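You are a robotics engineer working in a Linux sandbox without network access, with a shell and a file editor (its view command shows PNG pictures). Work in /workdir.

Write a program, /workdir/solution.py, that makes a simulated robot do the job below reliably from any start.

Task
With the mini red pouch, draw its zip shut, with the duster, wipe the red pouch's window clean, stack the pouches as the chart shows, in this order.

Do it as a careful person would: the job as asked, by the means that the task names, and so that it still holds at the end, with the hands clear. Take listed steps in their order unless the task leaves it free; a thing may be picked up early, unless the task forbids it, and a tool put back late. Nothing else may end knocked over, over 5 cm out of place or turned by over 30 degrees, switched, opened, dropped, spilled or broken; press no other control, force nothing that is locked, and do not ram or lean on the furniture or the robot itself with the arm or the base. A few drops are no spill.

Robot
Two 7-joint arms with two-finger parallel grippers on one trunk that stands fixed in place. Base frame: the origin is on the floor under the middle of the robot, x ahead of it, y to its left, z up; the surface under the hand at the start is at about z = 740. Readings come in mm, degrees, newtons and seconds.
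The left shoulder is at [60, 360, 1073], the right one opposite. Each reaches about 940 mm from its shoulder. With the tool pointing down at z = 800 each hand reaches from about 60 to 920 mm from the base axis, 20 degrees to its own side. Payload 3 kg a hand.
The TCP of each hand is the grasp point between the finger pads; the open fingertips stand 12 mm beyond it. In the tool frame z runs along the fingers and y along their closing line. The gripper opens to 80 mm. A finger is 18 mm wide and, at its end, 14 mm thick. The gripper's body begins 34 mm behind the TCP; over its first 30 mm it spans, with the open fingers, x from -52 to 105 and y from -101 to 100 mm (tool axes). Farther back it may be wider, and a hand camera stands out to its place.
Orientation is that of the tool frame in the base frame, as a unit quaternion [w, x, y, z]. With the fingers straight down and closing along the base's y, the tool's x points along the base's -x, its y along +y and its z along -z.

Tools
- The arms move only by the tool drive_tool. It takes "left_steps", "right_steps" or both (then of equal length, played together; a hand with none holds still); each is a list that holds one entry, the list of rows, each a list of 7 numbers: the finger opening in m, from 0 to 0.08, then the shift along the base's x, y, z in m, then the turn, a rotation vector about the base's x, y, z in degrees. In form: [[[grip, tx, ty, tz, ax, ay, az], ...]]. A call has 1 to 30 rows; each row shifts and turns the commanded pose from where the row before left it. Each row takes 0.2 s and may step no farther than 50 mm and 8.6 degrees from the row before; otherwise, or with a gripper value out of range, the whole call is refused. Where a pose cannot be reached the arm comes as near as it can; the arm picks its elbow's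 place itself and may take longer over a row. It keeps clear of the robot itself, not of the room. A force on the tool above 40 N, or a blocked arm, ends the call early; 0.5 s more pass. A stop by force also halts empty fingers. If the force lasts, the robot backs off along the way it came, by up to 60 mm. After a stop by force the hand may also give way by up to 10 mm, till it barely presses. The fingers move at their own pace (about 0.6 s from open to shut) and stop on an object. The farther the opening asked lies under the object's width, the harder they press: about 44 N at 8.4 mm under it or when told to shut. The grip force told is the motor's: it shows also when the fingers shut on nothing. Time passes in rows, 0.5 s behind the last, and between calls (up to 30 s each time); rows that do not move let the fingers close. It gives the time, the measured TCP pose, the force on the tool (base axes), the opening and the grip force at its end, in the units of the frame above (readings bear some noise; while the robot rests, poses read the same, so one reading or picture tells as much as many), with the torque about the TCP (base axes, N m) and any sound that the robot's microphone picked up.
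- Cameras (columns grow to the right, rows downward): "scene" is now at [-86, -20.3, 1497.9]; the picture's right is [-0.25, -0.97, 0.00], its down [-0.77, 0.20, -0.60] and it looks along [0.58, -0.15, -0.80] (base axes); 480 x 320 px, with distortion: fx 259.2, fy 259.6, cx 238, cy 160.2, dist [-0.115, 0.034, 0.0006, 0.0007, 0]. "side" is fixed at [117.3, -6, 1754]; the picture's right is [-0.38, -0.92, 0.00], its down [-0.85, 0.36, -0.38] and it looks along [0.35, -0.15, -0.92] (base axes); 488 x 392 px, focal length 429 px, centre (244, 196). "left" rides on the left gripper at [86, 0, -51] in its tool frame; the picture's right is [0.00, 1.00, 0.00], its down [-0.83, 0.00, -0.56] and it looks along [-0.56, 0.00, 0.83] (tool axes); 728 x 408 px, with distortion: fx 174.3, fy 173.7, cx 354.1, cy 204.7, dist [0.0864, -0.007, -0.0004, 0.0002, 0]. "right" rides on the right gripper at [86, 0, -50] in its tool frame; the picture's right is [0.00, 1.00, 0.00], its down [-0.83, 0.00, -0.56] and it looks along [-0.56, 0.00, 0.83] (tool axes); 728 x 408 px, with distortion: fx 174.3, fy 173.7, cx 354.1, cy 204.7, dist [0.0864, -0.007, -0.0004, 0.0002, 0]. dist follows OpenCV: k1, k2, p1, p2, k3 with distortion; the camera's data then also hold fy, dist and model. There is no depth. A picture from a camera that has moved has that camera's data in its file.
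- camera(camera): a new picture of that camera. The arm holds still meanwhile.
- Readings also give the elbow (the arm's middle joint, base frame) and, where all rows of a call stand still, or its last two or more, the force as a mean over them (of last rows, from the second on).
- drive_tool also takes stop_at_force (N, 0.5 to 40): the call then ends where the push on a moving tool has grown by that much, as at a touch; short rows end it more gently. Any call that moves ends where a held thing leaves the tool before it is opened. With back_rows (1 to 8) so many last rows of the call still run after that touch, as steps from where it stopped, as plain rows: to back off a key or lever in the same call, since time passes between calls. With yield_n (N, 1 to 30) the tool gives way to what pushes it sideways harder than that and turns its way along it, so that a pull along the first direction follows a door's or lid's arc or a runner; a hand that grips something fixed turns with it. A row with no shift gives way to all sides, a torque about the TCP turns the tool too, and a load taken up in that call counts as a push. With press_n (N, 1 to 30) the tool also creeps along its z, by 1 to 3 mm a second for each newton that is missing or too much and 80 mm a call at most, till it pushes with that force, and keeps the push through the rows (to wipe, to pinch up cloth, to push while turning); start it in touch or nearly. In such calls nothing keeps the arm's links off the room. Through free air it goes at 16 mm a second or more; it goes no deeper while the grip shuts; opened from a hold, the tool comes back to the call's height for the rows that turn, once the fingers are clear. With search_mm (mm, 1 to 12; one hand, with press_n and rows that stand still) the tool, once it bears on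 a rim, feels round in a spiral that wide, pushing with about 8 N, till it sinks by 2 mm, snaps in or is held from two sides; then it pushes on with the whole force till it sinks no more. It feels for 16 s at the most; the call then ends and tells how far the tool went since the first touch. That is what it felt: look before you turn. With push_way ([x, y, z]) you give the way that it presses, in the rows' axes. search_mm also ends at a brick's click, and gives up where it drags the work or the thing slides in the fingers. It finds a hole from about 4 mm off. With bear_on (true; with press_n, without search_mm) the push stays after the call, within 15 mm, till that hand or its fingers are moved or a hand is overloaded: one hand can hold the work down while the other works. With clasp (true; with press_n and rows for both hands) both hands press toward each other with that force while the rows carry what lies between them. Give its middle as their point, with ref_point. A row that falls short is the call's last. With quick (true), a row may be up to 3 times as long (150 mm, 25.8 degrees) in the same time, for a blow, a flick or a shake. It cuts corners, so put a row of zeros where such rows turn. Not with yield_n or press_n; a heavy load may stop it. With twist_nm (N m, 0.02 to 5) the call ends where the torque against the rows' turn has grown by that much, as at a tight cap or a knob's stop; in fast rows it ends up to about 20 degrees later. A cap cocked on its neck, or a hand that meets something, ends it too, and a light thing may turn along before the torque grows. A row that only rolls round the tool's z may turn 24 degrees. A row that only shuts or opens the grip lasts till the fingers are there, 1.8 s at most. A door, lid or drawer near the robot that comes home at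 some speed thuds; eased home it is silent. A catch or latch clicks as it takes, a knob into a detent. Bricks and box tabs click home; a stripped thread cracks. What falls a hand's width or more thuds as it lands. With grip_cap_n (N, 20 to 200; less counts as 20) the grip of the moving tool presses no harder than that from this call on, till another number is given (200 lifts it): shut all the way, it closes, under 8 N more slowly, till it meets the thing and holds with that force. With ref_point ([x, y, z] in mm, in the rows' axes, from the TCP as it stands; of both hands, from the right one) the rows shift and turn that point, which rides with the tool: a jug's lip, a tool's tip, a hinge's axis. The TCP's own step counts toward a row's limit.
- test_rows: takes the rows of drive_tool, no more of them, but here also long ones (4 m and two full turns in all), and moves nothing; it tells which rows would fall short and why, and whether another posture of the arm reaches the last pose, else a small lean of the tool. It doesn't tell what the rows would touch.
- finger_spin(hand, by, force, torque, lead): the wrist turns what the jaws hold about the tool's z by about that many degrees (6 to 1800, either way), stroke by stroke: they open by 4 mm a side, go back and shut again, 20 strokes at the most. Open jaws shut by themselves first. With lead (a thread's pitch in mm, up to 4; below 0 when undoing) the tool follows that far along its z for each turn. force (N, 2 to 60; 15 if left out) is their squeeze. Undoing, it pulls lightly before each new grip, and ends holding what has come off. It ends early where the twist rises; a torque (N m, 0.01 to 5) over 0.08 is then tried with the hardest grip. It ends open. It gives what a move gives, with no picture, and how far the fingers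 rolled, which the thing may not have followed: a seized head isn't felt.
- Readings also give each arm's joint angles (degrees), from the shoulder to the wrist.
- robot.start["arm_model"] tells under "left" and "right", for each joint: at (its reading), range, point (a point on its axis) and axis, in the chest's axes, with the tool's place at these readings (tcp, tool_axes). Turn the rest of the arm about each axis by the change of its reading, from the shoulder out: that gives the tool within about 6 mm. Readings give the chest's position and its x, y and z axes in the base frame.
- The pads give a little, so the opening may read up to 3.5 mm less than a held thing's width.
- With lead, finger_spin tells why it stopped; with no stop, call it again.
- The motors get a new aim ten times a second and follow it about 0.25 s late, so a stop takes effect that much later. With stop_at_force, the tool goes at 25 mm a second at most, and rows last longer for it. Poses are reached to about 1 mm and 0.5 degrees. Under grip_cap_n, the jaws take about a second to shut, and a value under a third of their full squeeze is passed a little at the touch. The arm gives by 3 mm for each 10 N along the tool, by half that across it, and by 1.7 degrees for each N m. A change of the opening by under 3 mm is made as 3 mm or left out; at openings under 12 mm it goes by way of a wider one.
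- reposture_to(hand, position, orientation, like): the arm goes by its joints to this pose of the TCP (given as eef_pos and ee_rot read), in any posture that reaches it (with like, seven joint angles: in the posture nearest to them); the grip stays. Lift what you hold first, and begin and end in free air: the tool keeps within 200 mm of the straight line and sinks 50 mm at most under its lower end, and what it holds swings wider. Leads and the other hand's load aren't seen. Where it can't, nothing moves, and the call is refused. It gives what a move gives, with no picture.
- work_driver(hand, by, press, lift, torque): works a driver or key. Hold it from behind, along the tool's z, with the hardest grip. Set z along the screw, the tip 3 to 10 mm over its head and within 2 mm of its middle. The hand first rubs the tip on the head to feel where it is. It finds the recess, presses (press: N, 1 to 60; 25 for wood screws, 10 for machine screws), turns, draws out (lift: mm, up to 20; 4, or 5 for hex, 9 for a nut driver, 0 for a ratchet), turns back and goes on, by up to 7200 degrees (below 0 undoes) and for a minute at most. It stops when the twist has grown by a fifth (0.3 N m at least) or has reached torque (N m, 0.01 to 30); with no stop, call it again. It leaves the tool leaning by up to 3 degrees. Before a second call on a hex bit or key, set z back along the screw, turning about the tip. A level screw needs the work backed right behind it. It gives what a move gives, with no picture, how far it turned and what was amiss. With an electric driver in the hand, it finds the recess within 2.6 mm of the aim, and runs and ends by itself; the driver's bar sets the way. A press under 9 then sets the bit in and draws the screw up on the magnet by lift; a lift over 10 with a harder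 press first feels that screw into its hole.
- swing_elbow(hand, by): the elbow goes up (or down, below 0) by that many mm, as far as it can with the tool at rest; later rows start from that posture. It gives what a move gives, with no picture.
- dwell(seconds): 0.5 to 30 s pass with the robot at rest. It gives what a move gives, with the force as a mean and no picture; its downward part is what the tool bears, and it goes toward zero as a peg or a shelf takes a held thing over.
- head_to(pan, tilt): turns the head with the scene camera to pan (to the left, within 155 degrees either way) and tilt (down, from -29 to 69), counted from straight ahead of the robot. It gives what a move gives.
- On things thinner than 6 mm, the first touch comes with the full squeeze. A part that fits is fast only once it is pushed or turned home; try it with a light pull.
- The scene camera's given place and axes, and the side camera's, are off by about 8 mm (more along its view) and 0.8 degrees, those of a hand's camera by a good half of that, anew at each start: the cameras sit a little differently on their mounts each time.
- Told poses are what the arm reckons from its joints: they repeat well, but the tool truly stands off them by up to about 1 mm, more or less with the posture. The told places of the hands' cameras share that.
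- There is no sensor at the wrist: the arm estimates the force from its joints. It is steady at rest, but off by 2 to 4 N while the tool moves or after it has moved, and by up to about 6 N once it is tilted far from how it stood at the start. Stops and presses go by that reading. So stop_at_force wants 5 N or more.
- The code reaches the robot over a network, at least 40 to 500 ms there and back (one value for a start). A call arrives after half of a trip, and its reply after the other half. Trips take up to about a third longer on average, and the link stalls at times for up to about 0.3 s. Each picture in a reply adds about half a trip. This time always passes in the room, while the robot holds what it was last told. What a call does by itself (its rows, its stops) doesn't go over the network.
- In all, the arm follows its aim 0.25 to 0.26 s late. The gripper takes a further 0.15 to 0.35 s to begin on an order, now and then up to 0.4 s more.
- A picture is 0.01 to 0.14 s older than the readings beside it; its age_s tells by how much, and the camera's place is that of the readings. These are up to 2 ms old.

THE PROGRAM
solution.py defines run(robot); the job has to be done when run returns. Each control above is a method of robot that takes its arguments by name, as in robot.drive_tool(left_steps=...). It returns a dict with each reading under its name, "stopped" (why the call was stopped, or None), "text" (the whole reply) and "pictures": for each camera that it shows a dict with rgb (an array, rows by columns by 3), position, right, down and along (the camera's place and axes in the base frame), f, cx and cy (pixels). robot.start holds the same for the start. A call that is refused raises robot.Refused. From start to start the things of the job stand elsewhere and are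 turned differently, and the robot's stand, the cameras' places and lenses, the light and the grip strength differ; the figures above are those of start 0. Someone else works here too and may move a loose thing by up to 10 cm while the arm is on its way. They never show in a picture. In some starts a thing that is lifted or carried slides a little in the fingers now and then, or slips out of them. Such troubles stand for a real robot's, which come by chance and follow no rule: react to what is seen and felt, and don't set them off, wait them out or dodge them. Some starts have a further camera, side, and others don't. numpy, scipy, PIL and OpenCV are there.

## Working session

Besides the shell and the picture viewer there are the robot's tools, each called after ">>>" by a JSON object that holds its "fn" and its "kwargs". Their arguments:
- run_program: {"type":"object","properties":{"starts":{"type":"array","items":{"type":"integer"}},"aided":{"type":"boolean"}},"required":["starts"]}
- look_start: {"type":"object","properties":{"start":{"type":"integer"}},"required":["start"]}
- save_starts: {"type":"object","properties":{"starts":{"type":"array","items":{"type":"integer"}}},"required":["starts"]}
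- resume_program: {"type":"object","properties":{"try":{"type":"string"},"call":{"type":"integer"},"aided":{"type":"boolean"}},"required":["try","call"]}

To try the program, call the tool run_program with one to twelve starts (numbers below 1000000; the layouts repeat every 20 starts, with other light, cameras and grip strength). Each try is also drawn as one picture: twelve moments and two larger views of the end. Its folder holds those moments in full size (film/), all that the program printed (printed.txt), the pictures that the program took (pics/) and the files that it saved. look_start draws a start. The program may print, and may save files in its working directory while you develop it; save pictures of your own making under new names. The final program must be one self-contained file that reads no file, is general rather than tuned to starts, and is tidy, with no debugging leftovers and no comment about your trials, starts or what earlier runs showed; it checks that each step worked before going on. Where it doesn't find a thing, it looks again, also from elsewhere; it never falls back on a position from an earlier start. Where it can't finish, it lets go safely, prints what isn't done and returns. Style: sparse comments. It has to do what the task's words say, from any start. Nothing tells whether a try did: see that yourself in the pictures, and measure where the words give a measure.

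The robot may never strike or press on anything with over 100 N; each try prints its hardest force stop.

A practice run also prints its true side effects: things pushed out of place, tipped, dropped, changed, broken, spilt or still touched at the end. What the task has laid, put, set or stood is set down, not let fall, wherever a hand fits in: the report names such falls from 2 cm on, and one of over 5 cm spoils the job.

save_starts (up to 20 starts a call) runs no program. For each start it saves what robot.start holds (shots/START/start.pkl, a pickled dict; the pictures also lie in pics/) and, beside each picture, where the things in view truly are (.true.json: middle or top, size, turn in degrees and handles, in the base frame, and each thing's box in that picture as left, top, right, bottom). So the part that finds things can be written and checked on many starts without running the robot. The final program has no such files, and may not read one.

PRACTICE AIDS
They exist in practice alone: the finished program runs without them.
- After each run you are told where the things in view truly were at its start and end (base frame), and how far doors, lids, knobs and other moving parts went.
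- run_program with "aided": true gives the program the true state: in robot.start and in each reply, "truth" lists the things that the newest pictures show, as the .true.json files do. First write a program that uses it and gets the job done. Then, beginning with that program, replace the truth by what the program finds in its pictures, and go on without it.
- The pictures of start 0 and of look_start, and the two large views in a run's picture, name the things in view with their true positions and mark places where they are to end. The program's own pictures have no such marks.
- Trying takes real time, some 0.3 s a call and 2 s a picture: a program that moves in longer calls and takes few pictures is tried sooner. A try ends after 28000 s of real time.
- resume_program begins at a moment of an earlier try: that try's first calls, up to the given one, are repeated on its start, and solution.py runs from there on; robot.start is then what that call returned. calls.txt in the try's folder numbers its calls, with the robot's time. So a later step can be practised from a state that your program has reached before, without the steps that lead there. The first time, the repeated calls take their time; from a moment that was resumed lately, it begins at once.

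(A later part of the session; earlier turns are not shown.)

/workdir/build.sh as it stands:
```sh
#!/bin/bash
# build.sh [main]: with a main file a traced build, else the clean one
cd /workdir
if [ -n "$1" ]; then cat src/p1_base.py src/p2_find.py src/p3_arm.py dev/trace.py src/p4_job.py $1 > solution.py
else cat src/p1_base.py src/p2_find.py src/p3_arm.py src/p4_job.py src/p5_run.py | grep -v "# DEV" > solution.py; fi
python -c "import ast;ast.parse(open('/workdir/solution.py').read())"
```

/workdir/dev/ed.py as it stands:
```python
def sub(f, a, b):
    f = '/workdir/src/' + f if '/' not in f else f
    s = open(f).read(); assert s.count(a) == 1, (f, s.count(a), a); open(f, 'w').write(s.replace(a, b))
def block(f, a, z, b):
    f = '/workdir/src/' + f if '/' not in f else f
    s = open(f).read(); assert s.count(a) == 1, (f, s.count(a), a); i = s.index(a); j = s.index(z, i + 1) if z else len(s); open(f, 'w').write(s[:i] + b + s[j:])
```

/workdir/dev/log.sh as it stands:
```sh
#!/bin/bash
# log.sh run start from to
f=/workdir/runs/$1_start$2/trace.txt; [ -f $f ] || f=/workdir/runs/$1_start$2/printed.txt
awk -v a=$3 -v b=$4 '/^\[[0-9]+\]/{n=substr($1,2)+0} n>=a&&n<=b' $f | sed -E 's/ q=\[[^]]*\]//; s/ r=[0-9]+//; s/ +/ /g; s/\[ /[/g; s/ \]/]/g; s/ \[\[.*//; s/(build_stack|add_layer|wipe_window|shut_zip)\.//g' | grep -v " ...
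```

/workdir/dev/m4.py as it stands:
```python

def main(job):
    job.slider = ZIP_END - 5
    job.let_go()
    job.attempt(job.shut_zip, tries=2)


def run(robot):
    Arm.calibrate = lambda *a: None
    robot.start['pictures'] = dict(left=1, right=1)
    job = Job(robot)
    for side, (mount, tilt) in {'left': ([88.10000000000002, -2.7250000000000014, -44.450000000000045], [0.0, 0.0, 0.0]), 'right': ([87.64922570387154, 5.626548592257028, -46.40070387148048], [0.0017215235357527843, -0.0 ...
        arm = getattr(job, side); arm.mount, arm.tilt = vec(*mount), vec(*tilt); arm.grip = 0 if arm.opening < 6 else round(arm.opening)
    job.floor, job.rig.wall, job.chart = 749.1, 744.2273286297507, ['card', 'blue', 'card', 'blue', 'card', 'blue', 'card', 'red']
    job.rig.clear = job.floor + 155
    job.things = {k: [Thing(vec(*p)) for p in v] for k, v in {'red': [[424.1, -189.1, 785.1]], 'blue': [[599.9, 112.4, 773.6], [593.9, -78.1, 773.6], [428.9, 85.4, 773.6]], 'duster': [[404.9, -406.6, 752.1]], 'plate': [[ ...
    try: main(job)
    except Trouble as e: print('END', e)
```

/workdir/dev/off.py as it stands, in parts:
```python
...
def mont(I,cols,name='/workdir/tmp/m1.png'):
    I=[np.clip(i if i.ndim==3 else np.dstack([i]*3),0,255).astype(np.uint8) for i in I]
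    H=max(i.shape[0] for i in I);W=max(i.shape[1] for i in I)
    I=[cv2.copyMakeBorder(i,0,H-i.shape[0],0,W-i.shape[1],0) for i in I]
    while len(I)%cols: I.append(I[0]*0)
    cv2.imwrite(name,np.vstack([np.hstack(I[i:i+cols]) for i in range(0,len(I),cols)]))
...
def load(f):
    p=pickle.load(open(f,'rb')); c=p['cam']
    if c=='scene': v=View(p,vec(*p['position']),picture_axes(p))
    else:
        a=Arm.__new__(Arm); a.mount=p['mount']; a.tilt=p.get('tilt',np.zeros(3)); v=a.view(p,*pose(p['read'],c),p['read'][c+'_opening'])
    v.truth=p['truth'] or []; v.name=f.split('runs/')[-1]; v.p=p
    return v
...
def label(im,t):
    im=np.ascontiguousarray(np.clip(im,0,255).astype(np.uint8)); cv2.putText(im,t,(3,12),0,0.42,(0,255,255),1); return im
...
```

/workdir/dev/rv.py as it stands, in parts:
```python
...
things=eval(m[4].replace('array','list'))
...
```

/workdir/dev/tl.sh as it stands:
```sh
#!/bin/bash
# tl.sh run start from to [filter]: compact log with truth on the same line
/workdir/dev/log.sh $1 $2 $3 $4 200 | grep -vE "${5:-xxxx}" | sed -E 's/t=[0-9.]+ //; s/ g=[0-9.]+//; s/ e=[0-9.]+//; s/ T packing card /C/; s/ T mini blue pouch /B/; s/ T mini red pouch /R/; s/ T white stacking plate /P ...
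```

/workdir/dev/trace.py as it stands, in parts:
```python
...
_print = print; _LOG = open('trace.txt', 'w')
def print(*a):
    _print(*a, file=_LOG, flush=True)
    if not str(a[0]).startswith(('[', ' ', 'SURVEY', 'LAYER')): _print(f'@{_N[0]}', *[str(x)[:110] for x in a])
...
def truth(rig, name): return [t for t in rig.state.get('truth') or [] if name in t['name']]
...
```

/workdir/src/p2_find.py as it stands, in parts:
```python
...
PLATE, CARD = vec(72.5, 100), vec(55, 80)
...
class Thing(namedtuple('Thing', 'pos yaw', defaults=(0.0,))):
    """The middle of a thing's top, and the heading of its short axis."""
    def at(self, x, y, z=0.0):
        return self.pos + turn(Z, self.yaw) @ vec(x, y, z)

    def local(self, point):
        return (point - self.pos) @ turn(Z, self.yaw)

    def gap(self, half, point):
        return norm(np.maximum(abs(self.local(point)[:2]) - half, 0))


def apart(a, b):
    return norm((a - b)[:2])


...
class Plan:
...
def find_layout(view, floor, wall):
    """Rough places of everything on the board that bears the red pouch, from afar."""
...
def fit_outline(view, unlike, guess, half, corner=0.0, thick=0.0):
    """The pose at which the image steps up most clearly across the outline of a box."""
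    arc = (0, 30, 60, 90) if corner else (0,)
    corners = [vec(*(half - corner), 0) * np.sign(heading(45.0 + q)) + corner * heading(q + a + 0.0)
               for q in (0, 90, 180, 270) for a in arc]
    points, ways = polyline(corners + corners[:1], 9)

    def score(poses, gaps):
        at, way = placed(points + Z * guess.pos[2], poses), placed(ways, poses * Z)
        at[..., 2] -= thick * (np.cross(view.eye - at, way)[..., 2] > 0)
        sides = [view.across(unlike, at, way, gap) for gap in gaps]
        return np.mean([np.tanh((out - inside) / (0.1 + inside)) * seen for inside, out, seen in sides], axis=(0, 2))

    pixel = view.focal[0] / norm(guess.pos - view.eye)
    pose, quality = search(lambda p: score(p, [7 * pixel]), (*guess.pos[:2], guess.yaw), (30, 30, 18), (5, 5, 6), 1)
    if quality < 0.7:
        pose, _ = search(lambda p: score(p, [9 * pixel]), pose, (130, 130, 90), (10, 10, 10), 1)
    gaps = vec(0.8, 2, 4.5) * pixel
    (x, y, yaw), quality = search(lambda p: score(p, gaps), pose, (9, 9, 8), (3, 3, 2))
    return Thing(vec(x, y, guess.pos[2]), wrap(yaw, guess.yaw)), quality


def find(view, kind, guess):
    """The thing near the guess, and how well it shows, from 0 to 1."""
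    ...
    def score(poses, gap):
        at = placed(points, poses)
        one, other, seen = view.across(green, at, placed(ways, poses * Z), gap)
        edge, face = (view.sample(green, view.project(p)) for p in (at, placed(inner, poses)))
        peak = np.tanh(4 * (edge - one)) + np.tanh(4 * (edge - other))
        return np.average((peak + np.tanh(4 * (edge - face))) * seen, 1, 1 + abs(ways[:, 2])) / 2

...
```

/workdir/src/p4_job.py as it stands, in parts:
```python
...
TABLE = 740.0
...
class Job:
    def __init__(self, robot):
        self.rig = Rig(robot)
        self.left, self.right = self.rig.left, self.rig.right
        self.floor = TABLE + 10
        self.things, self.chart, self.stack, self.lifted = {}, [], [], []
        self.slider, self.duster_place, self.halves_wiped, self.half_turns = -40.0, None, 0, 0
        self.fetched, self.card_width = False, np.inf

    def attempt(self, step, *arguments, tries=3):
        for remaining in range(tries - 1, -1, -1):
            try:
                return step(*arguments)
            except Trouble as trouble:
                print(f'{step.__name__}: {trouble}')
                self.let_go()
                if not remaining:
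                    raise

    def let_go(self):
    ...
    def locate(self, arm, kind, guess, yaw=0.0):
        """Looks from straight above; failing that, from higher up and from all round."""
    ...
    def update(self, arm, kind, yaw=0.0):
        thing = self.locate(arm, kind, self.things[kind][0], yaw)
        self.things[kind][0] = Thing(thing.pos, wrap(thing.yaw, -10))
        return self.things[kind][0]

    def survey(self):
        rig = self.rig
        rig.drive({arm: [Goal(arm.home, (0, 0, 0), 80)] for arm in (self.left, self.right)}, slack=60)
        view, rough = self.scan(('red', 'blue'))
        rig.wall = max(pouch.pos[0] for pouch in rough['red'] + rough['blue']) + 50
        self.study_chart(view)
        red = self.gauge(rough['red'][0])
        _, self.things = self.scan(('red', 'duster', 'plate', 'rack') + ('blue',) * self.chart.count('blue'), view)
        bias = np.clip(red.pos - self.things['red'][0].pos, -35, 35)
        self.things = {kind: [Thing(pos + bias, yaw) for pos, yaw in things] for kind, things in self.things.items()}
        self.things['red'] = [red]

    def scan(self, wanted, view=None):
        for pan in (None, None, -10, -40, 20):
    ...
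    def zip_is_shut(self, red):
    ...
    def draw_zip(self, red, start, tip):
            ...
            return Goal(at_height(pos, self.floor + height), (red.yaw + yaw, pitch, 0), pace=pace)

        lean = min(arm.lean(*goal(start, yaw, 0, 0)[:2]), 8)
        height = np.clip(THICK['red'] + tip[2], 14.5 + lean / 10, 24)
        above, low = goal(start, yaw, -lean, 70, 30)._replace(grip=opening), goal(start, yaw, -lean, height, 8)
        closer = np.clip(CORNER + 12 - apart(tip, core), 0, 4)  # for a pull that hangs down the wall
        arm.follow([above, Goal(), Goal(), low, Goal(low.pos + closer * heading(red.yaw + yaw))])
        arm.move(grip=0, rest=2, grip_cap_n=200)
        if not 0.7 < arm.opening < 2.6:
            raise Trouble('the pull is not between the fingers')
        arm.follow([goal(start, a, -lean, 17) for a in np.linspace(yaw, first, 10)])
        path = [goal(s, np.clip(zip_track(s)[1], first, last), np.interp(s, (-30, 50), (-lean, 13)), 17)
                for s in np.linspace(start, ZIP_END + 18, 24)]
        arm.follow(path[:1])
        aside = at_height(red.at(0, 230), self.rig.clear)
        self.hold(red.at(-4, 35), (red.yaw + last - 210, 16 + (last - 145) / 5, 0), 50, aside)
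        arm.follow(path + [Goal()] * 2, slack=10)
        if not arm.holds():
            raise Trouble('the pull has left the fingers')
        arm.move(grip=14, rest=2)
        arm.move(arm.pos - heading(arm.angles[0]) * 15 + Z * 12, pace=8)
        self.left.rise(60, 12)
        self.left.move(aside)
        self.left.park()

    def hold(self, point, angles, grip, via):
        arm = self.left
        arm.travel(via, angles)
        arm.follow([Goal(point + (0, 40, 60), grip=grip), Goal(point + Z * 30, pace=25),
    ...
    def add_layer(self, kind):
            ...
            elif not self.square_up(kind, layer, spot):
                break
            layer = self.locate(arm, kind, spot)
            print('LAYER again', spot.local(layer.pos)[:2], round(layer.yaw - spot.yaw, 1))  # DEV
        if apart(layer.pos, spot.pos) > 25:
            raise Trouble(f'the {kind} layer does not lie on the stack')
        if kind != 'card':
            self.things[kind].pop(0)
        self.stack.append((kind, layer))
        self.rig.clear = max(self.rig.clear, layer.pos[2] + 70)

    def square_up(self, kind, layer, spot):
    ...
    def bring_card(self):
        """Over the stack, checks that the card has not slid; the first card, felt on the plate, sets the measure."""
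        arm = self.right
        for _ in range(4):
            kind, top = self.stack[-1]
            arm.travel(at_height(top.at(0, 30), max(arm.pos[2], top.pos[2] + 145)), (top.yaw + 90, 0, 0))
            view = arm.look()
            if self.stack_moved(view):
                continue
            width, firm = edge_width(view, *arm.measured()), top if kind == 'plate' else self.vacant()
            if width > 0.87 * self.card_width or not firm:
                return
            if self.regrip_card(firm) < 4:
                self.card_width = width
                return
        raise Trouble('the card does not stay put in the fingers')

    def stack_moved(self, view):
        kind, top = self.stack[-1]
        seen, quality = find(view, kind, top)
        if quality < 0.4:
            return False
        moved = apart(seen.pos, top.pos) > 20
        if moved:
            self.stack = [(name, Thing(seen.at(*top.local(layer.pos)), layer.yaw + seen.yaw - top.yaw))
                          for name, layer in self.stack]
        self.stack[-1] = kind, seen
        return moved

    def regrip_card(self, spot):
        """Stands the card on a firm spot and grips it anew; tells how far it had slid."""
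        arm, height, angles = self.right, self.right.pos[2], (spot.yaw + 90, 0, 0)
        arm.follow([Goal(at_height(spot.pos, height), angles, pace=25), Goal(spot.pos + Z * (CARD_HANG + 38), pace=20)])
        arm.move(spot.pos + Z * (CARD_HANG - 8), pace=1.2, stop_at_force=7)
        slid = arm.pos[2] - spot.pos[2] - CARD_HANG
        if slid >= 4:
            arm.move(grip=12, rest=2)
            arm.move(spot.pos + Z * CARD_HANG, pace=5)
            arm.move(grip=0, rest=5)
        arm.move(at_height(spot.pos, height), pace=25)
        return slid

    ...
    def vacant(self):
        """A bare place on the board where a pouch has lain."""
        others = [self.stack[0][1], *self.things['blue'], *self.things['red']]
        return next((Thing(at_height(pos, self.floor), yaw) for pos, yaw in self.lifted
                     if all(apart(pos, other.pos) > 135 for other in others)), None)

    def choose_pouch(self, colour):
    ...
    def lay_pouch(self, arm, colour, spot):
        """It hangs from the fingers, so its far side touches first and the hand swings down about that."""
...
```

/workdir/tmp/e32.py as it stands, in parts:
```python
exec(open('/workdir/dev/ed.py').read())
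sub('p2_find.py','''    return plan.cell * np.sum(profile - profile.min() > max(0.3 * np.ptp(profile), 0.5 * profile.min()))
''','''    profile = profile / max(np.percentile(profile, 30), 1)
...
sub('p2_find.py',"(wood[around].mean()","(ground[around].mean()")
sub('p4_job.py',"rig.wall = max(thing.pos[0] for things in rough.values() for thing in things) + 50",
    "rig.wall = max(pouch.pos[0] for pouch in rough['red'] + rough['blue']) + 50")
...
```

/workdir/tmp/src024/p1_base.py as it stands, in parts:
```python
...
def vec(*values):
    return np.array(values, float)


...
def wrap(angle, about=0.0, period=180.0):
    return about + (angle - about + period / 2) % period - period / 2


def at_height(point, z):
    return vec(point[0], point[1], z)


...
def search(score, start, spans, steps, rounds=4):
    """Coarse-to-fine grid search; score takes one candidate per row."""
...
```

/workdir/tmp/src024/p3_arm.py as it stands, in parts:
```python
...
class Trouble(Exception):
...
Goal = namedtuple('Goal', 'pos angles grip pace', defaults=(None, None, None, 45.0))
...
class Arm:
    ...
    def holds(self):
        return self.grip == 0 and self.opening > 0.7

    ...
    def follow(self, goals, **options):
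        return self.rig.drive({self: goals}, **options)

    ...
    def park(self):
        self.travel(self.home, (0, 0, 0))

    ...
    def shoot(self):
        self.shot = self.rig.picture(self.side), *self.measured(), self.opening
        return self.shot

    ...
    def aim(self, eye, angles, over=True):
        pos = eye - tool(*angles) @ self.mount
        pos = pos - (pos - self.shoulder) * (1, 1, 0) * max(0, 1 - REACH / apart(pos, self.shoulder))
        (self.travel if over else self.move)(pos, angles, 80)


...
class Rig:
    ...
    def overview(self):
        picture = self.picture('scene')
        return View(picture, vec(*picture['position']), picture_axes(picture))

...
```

View /workdir/tmp/m1.png

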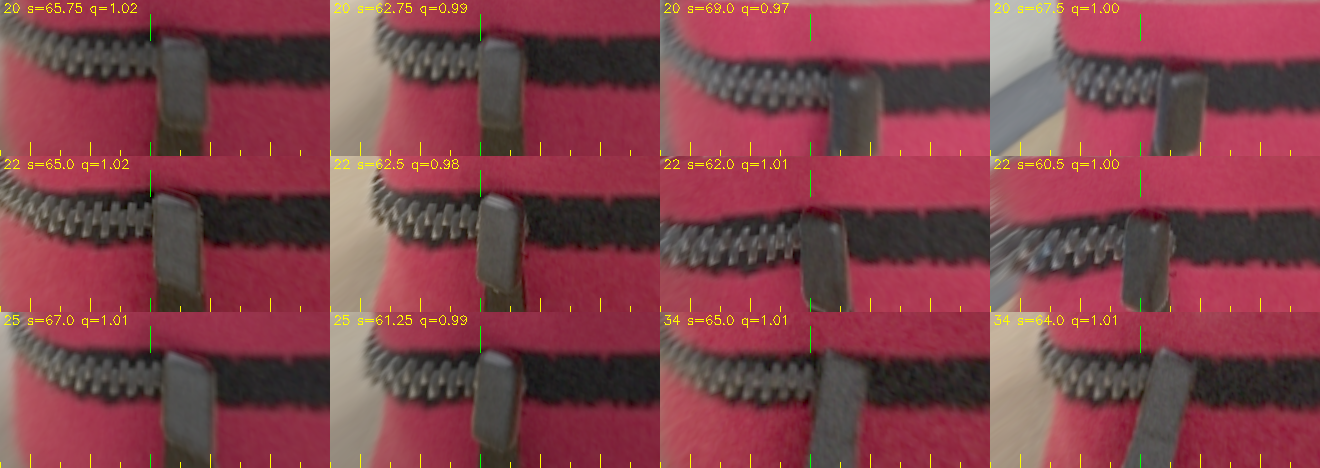

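```bash
cd /workdir && python - <<'EOF'
import re,glob,numpy as np
for f in sorted(glob.glob('runs/0[123]*/trace.txt')):
    t=0;o=[]
    for l in open(f):
        m=re.search(r' t=(\S+)',l)
        if m: t=m[1]
        m=re.search(r'find (red|blue|plate|duster) \[(.*?)\] yaw (\S+) q=(\S+) \(guess \[(.*?)\]',l)
        if m and float(m[4])>0.55:
            d=np.array(m[2].split(),float)-np.array(m[5].split(),float)
            if np.hypot(*d[:2])>38: o.append(f'{m[1]} t={t} d={d[:2].round().astype(int)} yaw={m[3]}')
    if o: print(f[5:-10],'end',t,o[:4])
EOF
```

```text
019_start14 end 697.9 ['plate t=304.8 d=[ -6 -42] yaw=0.8']
019_start15 end 776.2 ['red t=766.6 d=[80  5] yaw=-1.8']
023_start33 end 380.1 ['red t=28.8 d=[-41   9] yaw=0.0']
036_start34 end 484.7 ['plate t=92.6 d=[-14 -57] yaw=-0.8', 'red t=96.0 d=[ -7 -45] yaw=8.0', 'duster t=125.8 d=[ -3 -55] yaw=0.0', 'blue t=293.3 d=[-12 126] yaw=-1.0']
```

```bash
cd /workdir && for f in runs/*/trace.txt; do awk -v f=$f '/^\[/{if($0!~/ pic /){p=c;c=$0}} /T pouch batch board/{n++; if(n==1)b=$0; if(n>1){print f; print "  ",substr(p,1,110); print "  ",substr(c,1,110); print b,$0}}' $f; done | sed -E 's/ +/ /g' | head -40; ls -d runs/*_start14 runs/*_start34
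```

```text
runs/036_start34/trace.txt
 [44] t=87.7 r=226 let_go.park.swing r [ 419.6 -579.6 1019.7] a=[0 0 0] e=0.6 F=[ 0.2 -0.6 -0.1] o=27.5 g=0.0 q
 [45] t=90.5 r=231 update.locate.swing r [ 640.5 -244.7 933.8] a=[0 0 0] e=1.0 F=[ 0.5 -1.5 0.4] o=27.5 g=0.1
 T pouch batch board [505, -140, 755] -90.0 0 T pouch batch board [494, -193, 755] -91.0 0 
runs/019_start14
runs/023_start34
runs/036_start34
```

```bash
cd /workdir && for r in 019_start14 023_start34; do echo $r; awk '/^\[/{if($0!~/ pic /){c=$1" "$2" "$4}} /find (plate|red|duster|rack)/{print c,$0}' runs/$r/trace.txt | sed -E 's/ +/ /g' | cut -c1-150 | head -17; done
```

```text
019_start14
[10] t=20.0 gauge.locate.swing >> find red [ 419.4 -138.8 786. ] yaw 0.8 q=0.61 (guess [ 444. -148. 786.] 0)
[17] t=35.8 survey.gauge >> find red [ 419.5 -143.4 785. ] yaw 0.8 q=0.66 (guess [ 419.4 -138.8 785. ] 1)
[17] t=35.8 survey.gauge >> find red [ 424.4 -139.1 785. ] yaw 0.0 q=0.89 (guess [ 419.4 -138.8 785. ] 1)
[17] t=35.8 survey.gauge >> find red [ 416. -138. 785.] yaw 0.5 q=0.61 (guess [ 419.4 -138.8 785. ] 1)
[17] t=35.8 survey.gauge >> find red [ 422.1 -144.5 785. ] yaw 0.2 q=0.87 (guess [ 419.4 -138.8 785. ] 1)
[17] t=35.8 survey.gauge >> find red [ 419.5 -133.8 785. ] yaw -0.2 q=0.69 (guess [ 419.4 -138.8 785. ] 1)
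[17] t=35.8 survey.gauge >> find red [ 416.6 -141.9 785. ] yaw 0.2 q=0.89 (guess [ 419.4 -138.8 785. ] 1)
[17] t=35.8 survey.gauge >> find red [ 422.6 -139.9 785. ] yaw 0.2 q=0.53 (guess [ 419.4 -138.8 785. ] 1)
[17] t=35.8 survey.gauge >> find red [ 419. -136.5 785. ] yaw 0.2 q=0.88 (guess [ 419.4 -138.8 785. ] 1)
[17] t=35.8 survey.gauge >> find red [ 420.1 -139.1 785. ] yaw 0.0 q=0.90 (guess [ 419.4 -138.8 785. ] 1)
[19] t=38.8 inspect_zip.locate.swing >> find red [ 420.5 -139.9 785. ] yaw 0.2 q=0.93 (guess [ 420.1 -139.1 785. ] 0)
[46] t=95.5 shut_zip.inspect_zip.locate >> find red [ 424.4 -138.4 785. ] yaw 3.8 q=0.91 (guess [ 420.5 -139.9 785. ] 0)
[56] t=112.5 inspect_zip.locate.swing >> find red [ 424.4 -138. 785. ] yaw 3.5 q=0.91 (guess [ 424.4 -138.4 785. ] 4)
[83] t=153.9 wipe_window.take_duster.locate >> find duster [ 419.6 -371.1 752. ] yaw 0.0 q=1.00 (guess [ 408.1 -361.1 752. ] -90)
[90] t=175.4 wipe_window.wipe_half.locate >> find red [ 423.1 -137.2 785. ] yaw 3.2 q=0.85 (guess [ 424.4 -138. 785. ] 4)
[104] t=215.9 wipe_window.wipe_half.locate >> find red [ 428.5 -127.2 785. ] yaw 6.5 q=0.85 (guess [ 423.1 -137.2 785. ] 3)
[112] t=237.2 wipe_half.locate.swing >> find red [429.2 -96.9 785. ] yaw -6.2 q=0.88 (guess [ 428.5 -102.2 785. ] 0)
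023_start34
[10] t=17.0 gauge.locate.swing >> find red [ 420.1 -140. 786. ] yaw 0.2 q=0.62 (guess [ 448.5 -143.5 786. ] 0)
[17] t=31.1 survey.gauge >> find red [ 420.2 -144.6 784.9] yaw 1.0 q=0.64 (guess [ 420.1 -140. 784.9] 0)
[17] t=31.1 survey.gauge >> find red [ 424. -140. 784.9] yaw -0.5 q=0.87 (guess [ 420.1 -140. 784.9] 0)
[17] t=31.1 survey.gauge >> find red [ 416.8 -139.6 784.9] yaw 0.2 q=0.57 (guess [ 420.1 -140. 784.9] 0)
[17] t=31.1 survey.gauge >> find red [ 421.8 -145.4 784.9] yaw -0.2 q=0.86 (guess [ 420.1 -140. 784.9] 0)
[17] t=31.1 survey.gauge >> find red [ 420.2 -135. 784.9] yaw -0.2 q=0.63 (guess [ 420.1 -140. 784.9] 0)
[17] t=31.1 survey.gauge >> find red [ 416.2 -142.8 784.9] yaw -0.2 q=0.86 (guess [ 420.1 -140. 784.9] 0)
[17] t=31.1 survey.gauge >> find red [ 423.8 -140.4 784.9] yaw 0.5 q=0.56 (guess [ 420.1 -140. 784.9] 0)
[17] t=31.1 survey.gauge >> find red [ 418.6 -137.2 784.9] yaw -0.2 q=0.88 (guess [ 420.1 -140. 784.9] 0)
[17] t=31.1 survey.gauge >> find red [ 420.5 -140.8 784.9] yaw -0.5 q=0.89 (guess [ 420.1 -140. 784.9] 0)
[19] t=34.8 update.locate.swing >> find plate [ 590.5 -246.2 756.9] yaw 0.0 q=0.92 (guess [ 585.5 -242.8 756.9] 0)
[21] t=36.9 take_card.locate.swing >> find rack [ 575. -431.1 858.9] yaw 0.2 q=0.87 (guess [ 578. -467.7 858.9] -90)
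[40] t=71.6 add_layer.bring_card.swing >> find plate [ 591.2 -243.9 756.9] yaw -0.2 q=0.83 (guess [ 590.5 -246.2 756.9] 0)
[61] t=112.7 take_card.locate.swing >> find rack [ 574.5 -503.6 858.9] yaw 0.2 q=0.83 (guess [ 578. -467.7 858.9] -90)
[107] t=206.2 take_card.locate.swing >> find rack [ 574. -467.2 858.9] yaw 0.2 q=0.82 (guess [ 578. -467.7 858.9] -90)
[151] t=294.7 take_card.locate.swing >> find rack [ 574.5 -394.9 858.9] yaw 0.5 q=0.64 (guess [ 578. -467.7 858.9] -90)
[153] t=296.4 take_card.locate.swing >> find rack [ 574.5 -395.2 858.9] yaw 0.5 q=0.75 (guess [ 574.5 -414.9 858.9] 0)
```

```bash
cd /workdir && cat dev/mock.py | head -80; grep -c . dev/mock.py; ls runs/036_start34/film runs/036_start34/pics | tr '\n' ' ' | cut -c1-900
```

```text
# kinematic stand-in: catches Python errors and reports hand-hand and hand-wall clearance
import sys, os, pickle, numpy as np
sys.path.insert(0,'/workdir/dev'); import kin
from scipy.spatial.transform import Rotation as Rot
S=int(sys.argv[1]) if len(sys.argv)>1 else 5
os.makedirs('/tmp/mock',exist_ok=True); os.chdir('/tmp/mock')
G={}; exec(compile(open('/workdir/solution.py').read(),'solution.py','exec'),G)
st=pickle.load(open(f'/workdir/shots/{S}/start.pkl','rb'))
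import json,glob
T=[t for f in glob.glob(f'/workdir/shots/{S}/pics/*.true.json') for t in json.load(open(f))['things']]
B=np.array([t for t in T if 'board' in t['name']][0]['centre'])
class R:
    class Refused(Exception): pass
    def __init__(s):
        s.start=st; s.p={h:np.array(st[h+'_eef_pos']) for h in ('left','right')}; s.R={h:Rot.from_quat(np.roll(st[h+'_ee_rot'],-1)) for h in s.p}; s.o={h:80. for h in s.p}; s.t=0; s.n=0
    def rep(s,stop=None):
        d={'stopped':stop,'t':round(s.t,1),'text':''}
        for h in s.p: d.update({h+'_eef_pos':s.p[h].tolist(),h+'_ee_rot':np.roll(s.R[h].as_quat(),1).tolist(),h+'_opening':s.o[h] or 1.5})
        return d
    def check(s):
        H={h:kin.hand(s.p[h],s.R[h].as_matrix(),s.o[h]) for h in s.p}; w=[]
        if np.linalg.norm(s.p['left']-s.p['right'])<330:
            d=kin.dist(H['left'],H['right'])
            if d<14: w.append(f'hands {d:.0f}')
        for h in H:
            d=B[0]+242-H[h][:,0].max()
            if d<14: w.append(f'{h} wall {d:.0f}')
            z=H[h][:len(kin.HAND),2].min()
            if z<768: w.append(f'{h} body z {z:.0f}')
        if w: print('   !!',w,s.p['left'].round(),s.p['right'].round())
    def drive_tool(s,**a):
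        n=max(len(a[k][0]) for k in a if k.endswith('_steps')); assert 1<=n<=30; json.dumps(a)
        for i in range(n):
            for h in s.p:
                if h+'_steps' in a:
                    r=np.array(a[h+'_steps'][0][i]); assert np.linalg.norm(r[1:4])<=.05 and np.linalg.norm(r[4:])<=8.6 and 0<=r[0]<=.08
                    s.p[h]=s.p[h]+r[1:4]*1000; s.R[h]=Rot.from_rotvec(r[4:],degrees=True)*s.R[h]; s.o[h]=r[0]*1000
                    if 'stop_at_force' in a and s.p[h][2]<761.3: s.p[h][2]=761.3; return s.rep('force')
                    if a.get('stop_at_force')==6 and 840<s.p[h][2]<844: return s.rep('force')
            s.t+=.2; s.check()
        s.t+=.7; return s.rep()
    def reposture_to(s,**a):
        json.dumps(a); h=a['hand']; s.p[h]=np.array(a['position']); s.R[h]=Rot.from_quat(np.roll(a['orientation'],-1)); s.t+=2.2; s.check(); return s.rep()
    def head_to(s,**a): return s.rep()
    def dwell(s,**a): return s.rep()
    def camera(s,camera): s.n+=1; s.t+=.5; return {**s.rep(),'pictures':{camera:st['pictures'][camera]}}
Thing=G['Thing']; n=[0]
def pull(*a): n[0]+=1; return (-38.,np.array([-64.3,-68,-16.7]),.6) if n[0]==1 else (64.,np.zeros(3),.6)
G.update(find=lambda v,k,g,*a:(Thing(g.pos+(1,1,0),0. if k in('rack','duster') else g.yaw),.9),find_pull=pull,find_slider=lambda *a:(64.,.9),find_bare_spot=lambda v,p:p+(0,130,0),find_chart_bar=lambda v,x:v.eye+(np.array([B[0]+242,B[1]+235,1027])-v.eye)*(x-v.eye[0])/(B[0]+242-v.eye[0]),read_chart=lambda *a:['card','blue']*3+['card','red'])
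r=R(); G['run'](r); print('mock time',r.t,'pictures',r.n)
50
runs/036_start34/film: 00_0s.png 01_28s.png 02_52s.png 03_77s.png 04_99s.png 05_123s.png 06_159s.png 07_202s.png 08_257s.png 09_326s.png 10_403s.png 11_485s.png  runs/036_start34/pics: 000_left.json 000_left.png 000_right.json 000_right.png 000_scene.json 000_scene.png 000_side.json 000_side.png 002_scene.json 002_scene.png 004_left.json 004_left.png 006_left.json 006_left.png 009_left.json 009_left.png 013_right.json 013_right.png 023_right.json 023_right.png 026_right.json 026_right.png 028_right.json 028_right.png 032_right.json 032_right.png 034_right.json 034_right.png 060_right.json 060_right.png 063_right.json 063_right.png 065_right.json 065_right.png 067_right.json 067_right.png 071_right.json 071_right.png 073_right.json 073_right.png 078_right.json 078_right.png 080_right.json 080_right.png 085_right.json 085_right.png 087_right.json 087_right.png 092_right.json 092_right.png 
```

```bash
cd /workdir && cat > /tmp/e.py <<'EOF'
exec(open('/workdir/dev/ed.py').read())
sub('p3_arm.py', "self.opening > 0.7", "self.opening > 0.25")
sub('p4_job.py', "        if not 0.7 < arm.opening < 2.6:\n", "        if not arm.holds() or arm.opening > 2.6:\n")
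sub('p4_job.py', """        if not arm.holds():
            raise Trouble('the pull has left the fingers')
""", "")
sub('p2_find.py', """        pose, _ = search(lambda p: score(p, [9 * pixel]), pose, (130, 130, 90), (10, 10, 10), 1)
""", """        pose, _ = search(lambda p: score(p, [9 * pixel]) * (1 - np.hypot(*(p - guess.pos).T[:2]) / 600),
                         pose, (130, 130, 90), (10, 10, 10), 1)
""")
sub('p4_job.py', "*arguments, tries=3", "*arguments, tries=4")
sub('p4_job.py', """        thing = self.locate(arm, kind, self.things[kind][0], yaw)
        self.things[kind][0] = Thing(thing.pos, wrap(thing.yaw, -10))
        return self.things[kind][0]
""", '''        try:
            thing = self.locate(arm, kind, self.things[kind][0], yaw)
        except Trouble:
            self.let_go()
            self.resurvey(kind)
            raise
        self.things[kind][0] = Thing(thing.pos, wrap(thing.yaw, -10))
        return self.things[kind][0]

    def resurvey(self, kind):
        """Seeks things of a kind all over the board; one too many is the one on the stack."""
        found = find_layout(self.rig.overview(), self.floor, self.rig.wall).get(kind, [])
        found.sort(key=lambda thing: apart(thing.pos, self.things['plate'][0].pos))
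        spare = len(found) - len(self.things[kind])
        if spare >= 0:
            self.things[kind] = [Thing(pos + self.bias, yaw) for pos, yaw in found[spare:]]
''')
sub('p4_job.py', """        _, self.things = self.scan(('red', 'duster', 'plate', 'rack') + ('blue',) * self.chart.count('blue'), view)
        bias = np.clip(red.pos - self.things['red'][0].pos, -35, 35)
        self.things = {kind: [Thing(pos + bias, yaw) for pos, yaw in things] for kind, things in self.things.items()}
""", """        _, rough = self.scan(('red', 'duster', 'plate', 'rack') + ('blue',) * self.chart.count('blue'), view)
        self.bias = np.clip(red.pos - rough['red'][0].pos, -35, 35)
        self.things = {kind: [Thing(pos + self.bias, yaw) for pos, yaw in things] for kind, things in rough.items()}
""")
sub('p4_job.py', "        self.floor = TABLE + 10\n", "        self.floor, self.bias = TABLE + 10, np.zeros(3)\n")
sub('p4_job.py', "self.fetched, self.card_width = False, np.inf", "self.fetched, self.card_width, self.stack_seen = False, np.inf, 0.0")
sub('p4_job.py', """        self.stack.append((kind, layer))
""", """        self.stack.append((kind, layer))
        self.stack_seen = self.rig.state['t']
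""")
block('p4_job.py', "    def stack_moved(self, view):", "    def regrip_card", '''    def stack_moved(self, seen):
        """Takes in where the top layer has been seen; if it is far off, the whole stack has gone along."""
        kind, top = self.stack[-1]
        moved = apart(seen.pos, top.pos) > 20
        if moved:
            self.stack = [(name, Thing(seen.at(*top.local(layer.pos)), layer.yaw + seen.yaw - top.yaw))
                          for name, layer in self.stack]
        self.stack[-1] = kind, seen
        return moved

''')
sub('p4_job.py', """            if self.stack_moved(view):
""", """            seen, quality = find(view, kind, top)
            if quality > 0.4 and self.stack_moved(seen):
""")
sub('p4_job.py', """            self.left.park()
            self.update(self.right, colour, 90.0)
""", """            self.left.park()
        if self.rig.state['t'] > self.stack_seen + 15:
            self.stack_moved(self.locate(self.right, *self.stack[-1]))
            self.update(self.right, colour, 90.0)
""")
sub('p4_job.py', """        others = [self.stack[0][1], *self.things['blue'], *self.things['red']]
        return next((Thing(at_height(pos, self.floor), yaw) for pos, yaw in self.lifted
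                     if all(apart(pos, other.pos) > 135 for other in others)), None)
""", """        plate, pouches = self.stack[0][1], self.things['blue'] + self.things['red']
        return next((Thing(at_height(pos, self.floor), yaw) for pos, yaw in self.lifted
                     if plate.gap(PLATE, pos) > 75 and all(apart(pos, other.pos) > 135 for other in pouches)), None)
""")
EOF
python /tmp/e.py
cat > /tmp/body.py <<'EOF'

def main(job):
    arm = job.right; spot = Thing(vec(639.4, -144.3, 812), 0.25)
    arm.pos, arm.angles = spot.at(3, 0, 120), vec(90.25, 0, 0)
    pos = spot.at(-46.5, 0, 19)
    arm.follow([Goal(spot.at(x, 0, z), pace=8) for x, z in ((3, 100), (-16, 89), (-31, 74), (-40, 58))] + [Goal(pos + Z * 7, pace=6)])
    arm.shoot()
EOF
python dev/rv.py 036_start25 227 /tmp/body.py
```

```text
(no output)
```

>>> {"fn": "resume_program", "kwargs": {"try": "036_start25", "call": 227, "aided": true}}

```text
start 25: the program ran to its end; ended at 529 s after 2 calls; force stops 0; side effects: batch teal is still touched; picture: runs/037_start25/film.png
truly, at the start (base frame, mm): mini red pouch middle [467.0, -42.0, 768.0]; duster middle [470.0, -270.0, 751.0], its own corners [[519.0, -322.0, 750.0], [520.0, -218.0, 750.0], [421.0, -218.0, 750.0], [420.0, -322.0, 750.0]], 100% lying open; packing card middle [625.0, -294.0, 804.0], turned 0.0 degrees; packing card middle [625.0, -330.0, 804.0], turned 0.0 degrees; packing card middle [625.0, -366.0, 804.0], turned 0.0 degrees; packing card middle [625.0, -402.0, 804.0], turned 0.0 degrees; mini blue pouch middle [480.0, 228.0, 761.0]; mini blue pouch middle [645.0, 253.0, 761.0]; mini blue pouch middle [645.0, 66.0, 761.0]; white stacking plate middle [640.0, -145.0, 753.0], turned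 -90.0 degrees; pouch batch board middle [555.0, -40.0, 755.0], turned -90.0 degrees
truly, at the end (base frame, mm): mini red pouch middle [479.0, -11.0, 767.0]; duster middle [471.0, -274.0, 759.0], its own corners [[497.0, -311.0, 750.0], [518.0, -253.0, 750.0], [436.0, -266.0, 760.0], [446.0, -307.0, 750.0]], 46% lying open; packing card middle [625.0, -295.0, 804.0], turned 0.0 degrees; packing card middle [639.0, -145.0, 782.0], turned 90.0 degrees; packing card middle [638.0, -142.0, 758.0], turned 91.0 degrees; packing card middle [639.0, -146.0, 807.0], turned 90.0 degrees; mini blue pouch middle [632.0, -145.0, 823.0]; mini blue pouch middle [638.0, -148.0, 795.0]; mini blue pouch middle [642.0, -145.0, 771.0]; white stacking plate middle [640.0, -145.0, 753.0], turned -90.0 degrees; pouch batch board middle [555.0, -40.0, 755.0], turned -90.0 degrees; door lever middle [822.0, 611.0, 1021.0], turned to -0.0 degrees (shut 0.0, open 40.0)
truly, parts that move: door lever turns from 0 (shut) to 40 (open) degrees: -0 at the start, -0 to -0 on the way, -0 at the end
```

```bash
cd /workdir && cut -c1-150 runs/037_start25/trace.txt
```

```text
[1] t=528.3 r=1590 main r [ 593.1 -144.5  838.3] a=[90  0  0] e=0.5 F=[-0.9 -1.   3.3] o=3.1 g=20.1 q=[ 29  26  -7 122   5  33 -72]
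        T mini red pouch [479, -11, 767]   786.0 [[425, -76], [515, -89], [534, 51], [423, 54]]
        T duster [471, -274, 759]   783.0 [[414, -282], [497, -315], [518, -281], [495, -236]]
        T packing card [625, -295, 804] 0.0 90  
        T packing card [639, -145, 782] 90.0 1  
        T packing card [638, -142, 758] 91.0 0  
        T packing card [638, -146, 807] 90.0 1  
        T mini blue pouch [632, -145, 823]   839.0 [[587, -75], [585, -210], [677, -218], [677, -73]]
        T mini blue pouch [637, -148, 795]   807.0 [[592, -74], [591, -215], [692, -219], [684, -76]]
        T mini blue pouch [641, -145, 771]   783.0 [[596, -74], [597, -214], [687, -214], [686, -73]]
        T white stacking plate [640, -145, 753] -90.0 0  
        T pouch batch board [555, -40, 755] -90.0 0  
[2] pic right main
```

```bash
cd /workdir && cat > /tmp/body.py <<'EOF'

def main(job):
    arm = job.right; spot = Thing(vec(639.4, -144.3, 812), 0.25)
    arm.pos, arm.angles = spot.at(3, 0, 120), vec(90.25, 0, 0)
    arm.shoot()
    for x, z in ((3, 110), (3, 100), (-7, 95), (-16, 89), (-31, 74), (-40, 58), (-46.5, 26)):
        arm.follow([Goal(spot.at(x, 0, z), pace=8)]); arm.shoot()
EOF
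python dev/rv.py 036_start25 227 /tmp/body.py
```

```text
(no output)
```

>>> {"fn": "resume_program", "kwargs": {"try": "036_start25", "call": 227, "aided": true}}

```text
start 25: the program ran to its end; ended at 537 s after 15 calls; force stops 0; side effects: batch teal is still touched; picture: runs/038_start25/film.png
truly, at the start (base frame, mm): mini red pouch middle [467.0, -42.0, 768.0]; duster middle [470.0, -270.0, 751.0], its own corners [[519.0, -322.0, 750.0], [520.0, -218.0, 750.0], [421.0, -218.0, 750.0], [420.0, -322.0, 750.0]], 100% lying open; packing card middle [625.0, -294.0, 804.0], turned 0.0 degrees; packing card middle [625.0, -330.0, 804.0], turned 0.0 degrees; packing card middle [625.0, -366.0, 804.0], turned 0.0 degrees; packing card middle [625.0, -402.0, 804.0], turned 0.0 degrees; mini blue pouch middle [480.0, 228.0, 761.0]; mini blue pouch middle [645.0, 253.0, 761.0]; mini blue pouch middle [645.0, 66.0, 761.0]; white stacking plate middle [640.0, -145.0, 753.0], turned -90.0 degrees; pouch batch board middle [555.0, -40.0, 755.0], turned -90.0 degrees
truly, at the end (base frame, mm): mini red pouch middle [479.0, -11.0, 767.0]; duster middle [471.0, -274.0, 759.0], its own corners [[497.0, -311.0, 750.0], [518.0, -253.0, 750.0], [436.0, -266.0, 760.0], [446.0, -307.0, 750.0]], 46% lying open; packing card middle [625.0, -295.0, 804.0], turned 0.0 degrees; packing card middle [638.0, -145.0, 782.0], turned 90.0 degrees; packing card middle [638.0, -142.0, 758.0], turned 91.0 degrees; packing card middle [639.0, -146.0, 807.0], turned 91.0 degrees; mini blue pouch middle [632.0, -145.0, 822.0]; mini blue pouch middle [639.0, -148.0, 795.0]; mini blue pouch middle [641.0, -145.0, 771.0]; white stacking plate middle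 [640.0, -145.0, 753.0], turned -90.0 degrees; pouch batch board middle [555.0, -40.0, 755.0], turned -90.0 degrees; door lever middle [822.0, 611.0, 1021.0], turned to -0.0 degrees (shut 0.0, open 40.0)
truly, parts that move: door lever turns from 0 (shut) to 40 (open) degrees: -0 at the start, -0 to -0 on the way, -0 at the end
```

```bash
cd /workdir && F="s/xxx//" dev/tl.sh 038 25 2 20 | cut -c1-200; cat > /tmp/c.py <<'EOF'
import sys
exec(open('/workdir/dev/off.py').read())
I=[]
for f in sorted(glob.glob(f'/workdir/runs/{sys.argv[1]}/*.pkl')):
    v=load(f); I.append(label(cv2.resize(255*(v.rgb[30:250,240:460,::-1]/255)**0.6,None,fx=1.6,fy=1.6,interpolation=cv2.INTER_CUBIC),f.split('/')[-1][:3]))
mont(I,4)
EOF
python /tmp/c.py 038_start25
```

```text
[2] main r [643. -144.3 922.1] a=[90 0 0] F=[0. 0.1 0.7] o=3.1 |B[656,-144,870] 923
[4] main r [642.6 -144.3 911.4] a=[90 0 0] F=[0.1 -0.7 0.7] o=3.1 |B[656,-144,859] 912
[6] main r [632.7 -143.9 907.] a=[90 0 0] F=[1. 0.3 0.] o=3.1 |C[638,-146,810] 90 4  |B[650,-144,856] 908
[8] main r [623.2 -143.8 901.4] a=[90 0 0] F=[0.3 -0.1 1.4] o=3.1 |B[644,-144,853] 902
[10] main r [608.1 -144.5 886.1] a=[90 0 0] F=[-0.1 -0.1 1.] o=3.1 |C[639,-146,812] 90 11  |B[636,-145,844] 887
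[12] main r [599.4 -144.1 870.3] a=[90 0 0] F=[-2. 0.3 0.7] o=3.1 |C[639,-145,784] 90 5  |C[640,-146,812] 90 10  |B[633,-145,836] 871
[14] main r [592.8 -144.5 838.4] a=[90 0 0] F=[-1. 0.1 2.9] o=3.1 |C[638,-145,782] 90 1  |C[640,-146,807] 91 2  |B[632,-145,822] 839 |B[639,-148,795] 807
```

View /workdir/tmp/m1.png

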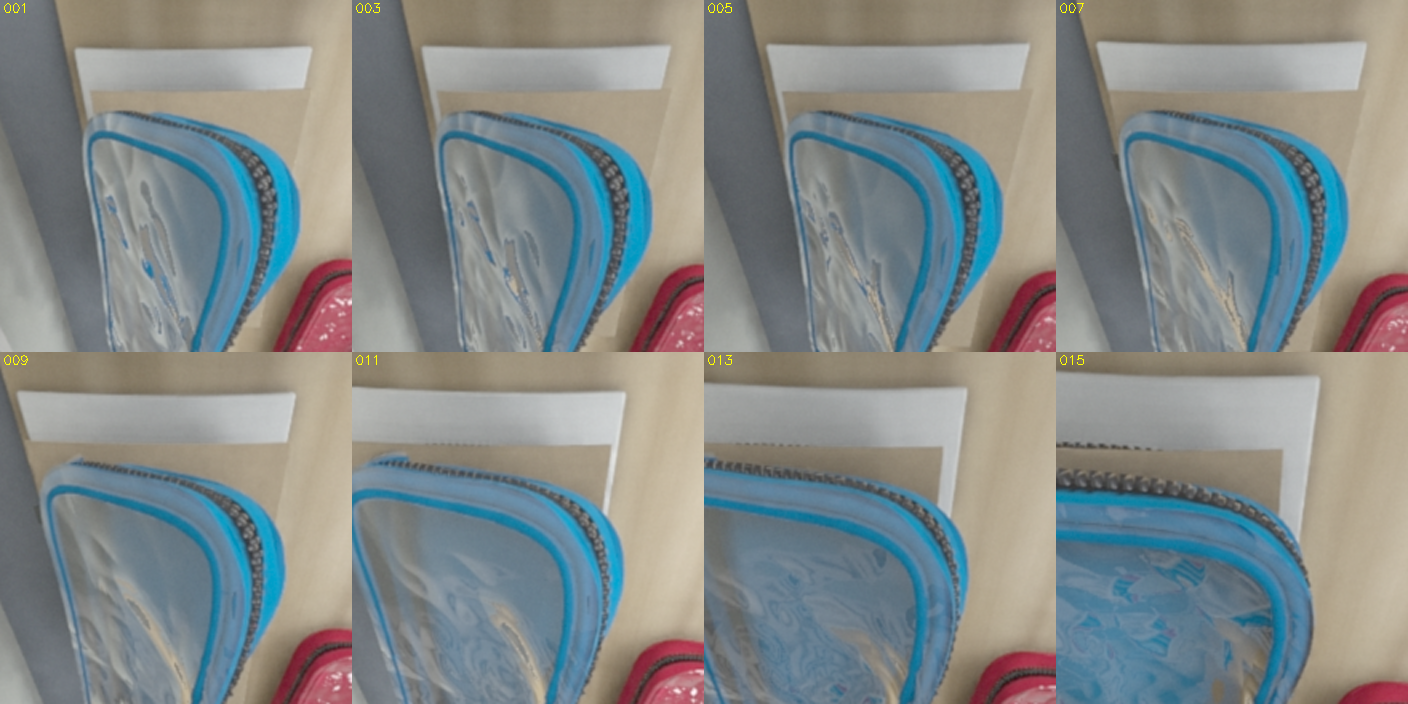

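```bash
cd /workdir && cat > /tmp/body.py <<'EOF'

def main(job):
    arm = job.right; spot = Thing(vec(639.4, -144.3, 812), 0.25)
    arm.pos, arm.angles = spot.at(3, 0, 120), vec(90.25, 0, 0)
    def top(n): return max([t for t in truth(job.rig, n) if t['centre'][1] > -250], key=lambda t: t['centre'][2])
    for path in (((3, 120), (3, 100), (-16, 89), (-31, 74), (-40, 58), (-44, 40), (-46.5, 26)),
                 ((12, 120), (12, 102), (-10, 96), (-29, 80), (-40, 60), (-45, 40), (-46.5, 26)),
                 ((3, 120), (3, 103), (-18, 95), (-35, 78), (-45, 58), (-48, 40), (-46.5, 26)),
                 ((3, 120), (3, 103), (-24, 93), (-42, 76), (-52, 56), (-54, 38), (-46.5, 26)),
                 ((15, 120), (15, 103), (-16, 96), (-36, 80), (-47, 60), (-50, 40), (-46.5, 26))):
        out = []
        for x, z in path:
            arm.follow([Goal(spot.at(x, 0, z), pace=8)])
            c, b = top('card'), top('blue')
            out.append(f"{c['centre'][0] - 639:.0f}/{c['tilt']}/{max(k[0] for k in b['corners']) - 639:.0f}")
        _print(path[2:5], ' '.join(out))
        arm.follow([Goal(spot.at(x, 0, z), pace=8) for x, z in path[::-1]] + [Goal(spot.at(3, 0, 140), pace=10)])
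EOF
python dev/rv.py 036_start25 227 /tmp/body.py
```

```text
(no output)
```

>>> {"fn": "resume_program", "kwargs": {"try": "036_start25", "call": 227, "aided": true}}

```text
start 25: the program ran to its end; ended at 598 s after 40 calls; force stops 0; side effects: batch teal is still touched; picture: runs/039_start25/film.png
truly, at the start (base frame, mm): mini red pouch middle [467.0, -42.0, 768.0]; duster middle [470.0, -270.0, 751.0], its own corners [[519.0, -322.0, 750.0], [520.0, -218.0, 750.0], [421.0, -218.0, 750.0], [420.0, -322.0, 750.0]], 100% lying open; packing card middle [625.0, -294.0, 804.0], turned 0.0 degrees; packing card middle [625.0, -330.0, 804.0], turned 0.0 degrees; packing card middle [625.0, -366.0, 804.0], turned 0.0 degrees; packing card middle [625.0, -402.0, 804.0], turned 0.0 degrees; mini blue pouch middle [480.0, 228.0, 761.0]; mini blue pouch middle [645.0, 253.0, 761.0]; mini blue pouch middle [645.0, 66.0, 761.0]; white stacking plate middle [640.0, -145.0, 753.0], turned -90.0 degrees; pouch batch board middle [555.0, -40.0, 755.0], turned -90.0 degrees
truly, at the end (base frame, mm): mini red pouch middle [479.0, -11.0, 767.0]; duster middle [471.0, -274.0, 759.0], its own corners [[497.0, -311.0, 750.0], [518.0, -253.0, 750.0], [436.0, -266.0, 760.0], [446.0, -307.0, 750.0]], 46% lying open; packing card middle [625.0, -295.0, 804.0], turned 0.0 degrees; packing card middle [639.0, -145.0, 784.0], turned 90.0 degrees; packing card middle [639.0, -142.0, 758.0], turned 91.0 degrees; packing card middle [644.0, -146.0, 815.0], turned 89.0 degrees; mini blue pouch middle [655.0, -144.0, 899.0]; mini blue pouch middle [640.0, -148.0, 797.0]; mini blue pouch middle [642.0, -145.0, 771.0]; white stacking plate middle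 [640.0, -145.0, 753.0], turned -90.0 degrees; pouch batch board middle [555.0, -40.0, 755.0], turned -90.0 degrees; door lever middle [822.0, 611.0, 1021.0], turned to -0.0 degrees (shut 0.0, open 40.0)
truly, parts that move: door lever turns from 0 (shut) to 40 (open) degrees: -0 at the start, -0 to -0 on the way, -0 at the end
((-16, 89), (-31, 74), (-40, 58)) -1/3/53 -1/4/53 -1/4/44 0/10/39 1/11/38 -1/5/38 -1/2/37
((-10, 96), (-29, 80), (-40, 60)) 0/12/62 0/12/62 0/12/56 0/10/56 2/11/57 1/4/59 2/2/59
((-18, 95), (-35, 78), (-45, 58)) 3/12/53 3/12/58 3/13/45 3/13/47 3/12/46 2/5/46 2/2/37
((-24, 93), (-42, 76), (-52, 56)) 3/13/53 3/13/58 3/13/41 3/13/44 4/9/44 3/4/43 2/2/37
((-16, 96), (-36, 80), (-47, 60)) 4/13/65 4/13/65 4/11/54 3/9/52 4/8/53 3/3/57 4/2/60
```

```bash
cd /workdir && cat > /tmp/body.py <<'EOF'

def main(job):
    arm = job.right; spot = Thing(vec(639.4, -144.3, 812), 0.25)
    arm.pos, arm.angles = spot.at(3, 0, 120), vec(90.25, 0, 0)
    path = ((3, 120), (3, 100), (-16, 89), (-31, 74), (-40, 58), (-44, 40), (-46.5, 26))
    arm.follow([Goal(spot.at(x, 0, z), pace=8) for x, z in path])
    arm.follow([Goal(spot.at(x, 0, z), pace=8) for x, z in path[::-1]] + [Goal(spot.at(3, 0, 140), pace=10)])
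    job.lay_pouch(arm, 'blue', Thing(vec(600, 170, 749)))
    job.zip_is_shut(Thing(vec(639, -147, 825)))
    arm.aim(vec(670, -270, 880), (110, 25, 0)); arm.shoot()
    arm.aim(vec(500, -190, 850), (0, 35, 0)); arm.shoot()
EOF
python dev/rv.py 036_start25 227 /tmp/body.py
```

```text
(no output)
```

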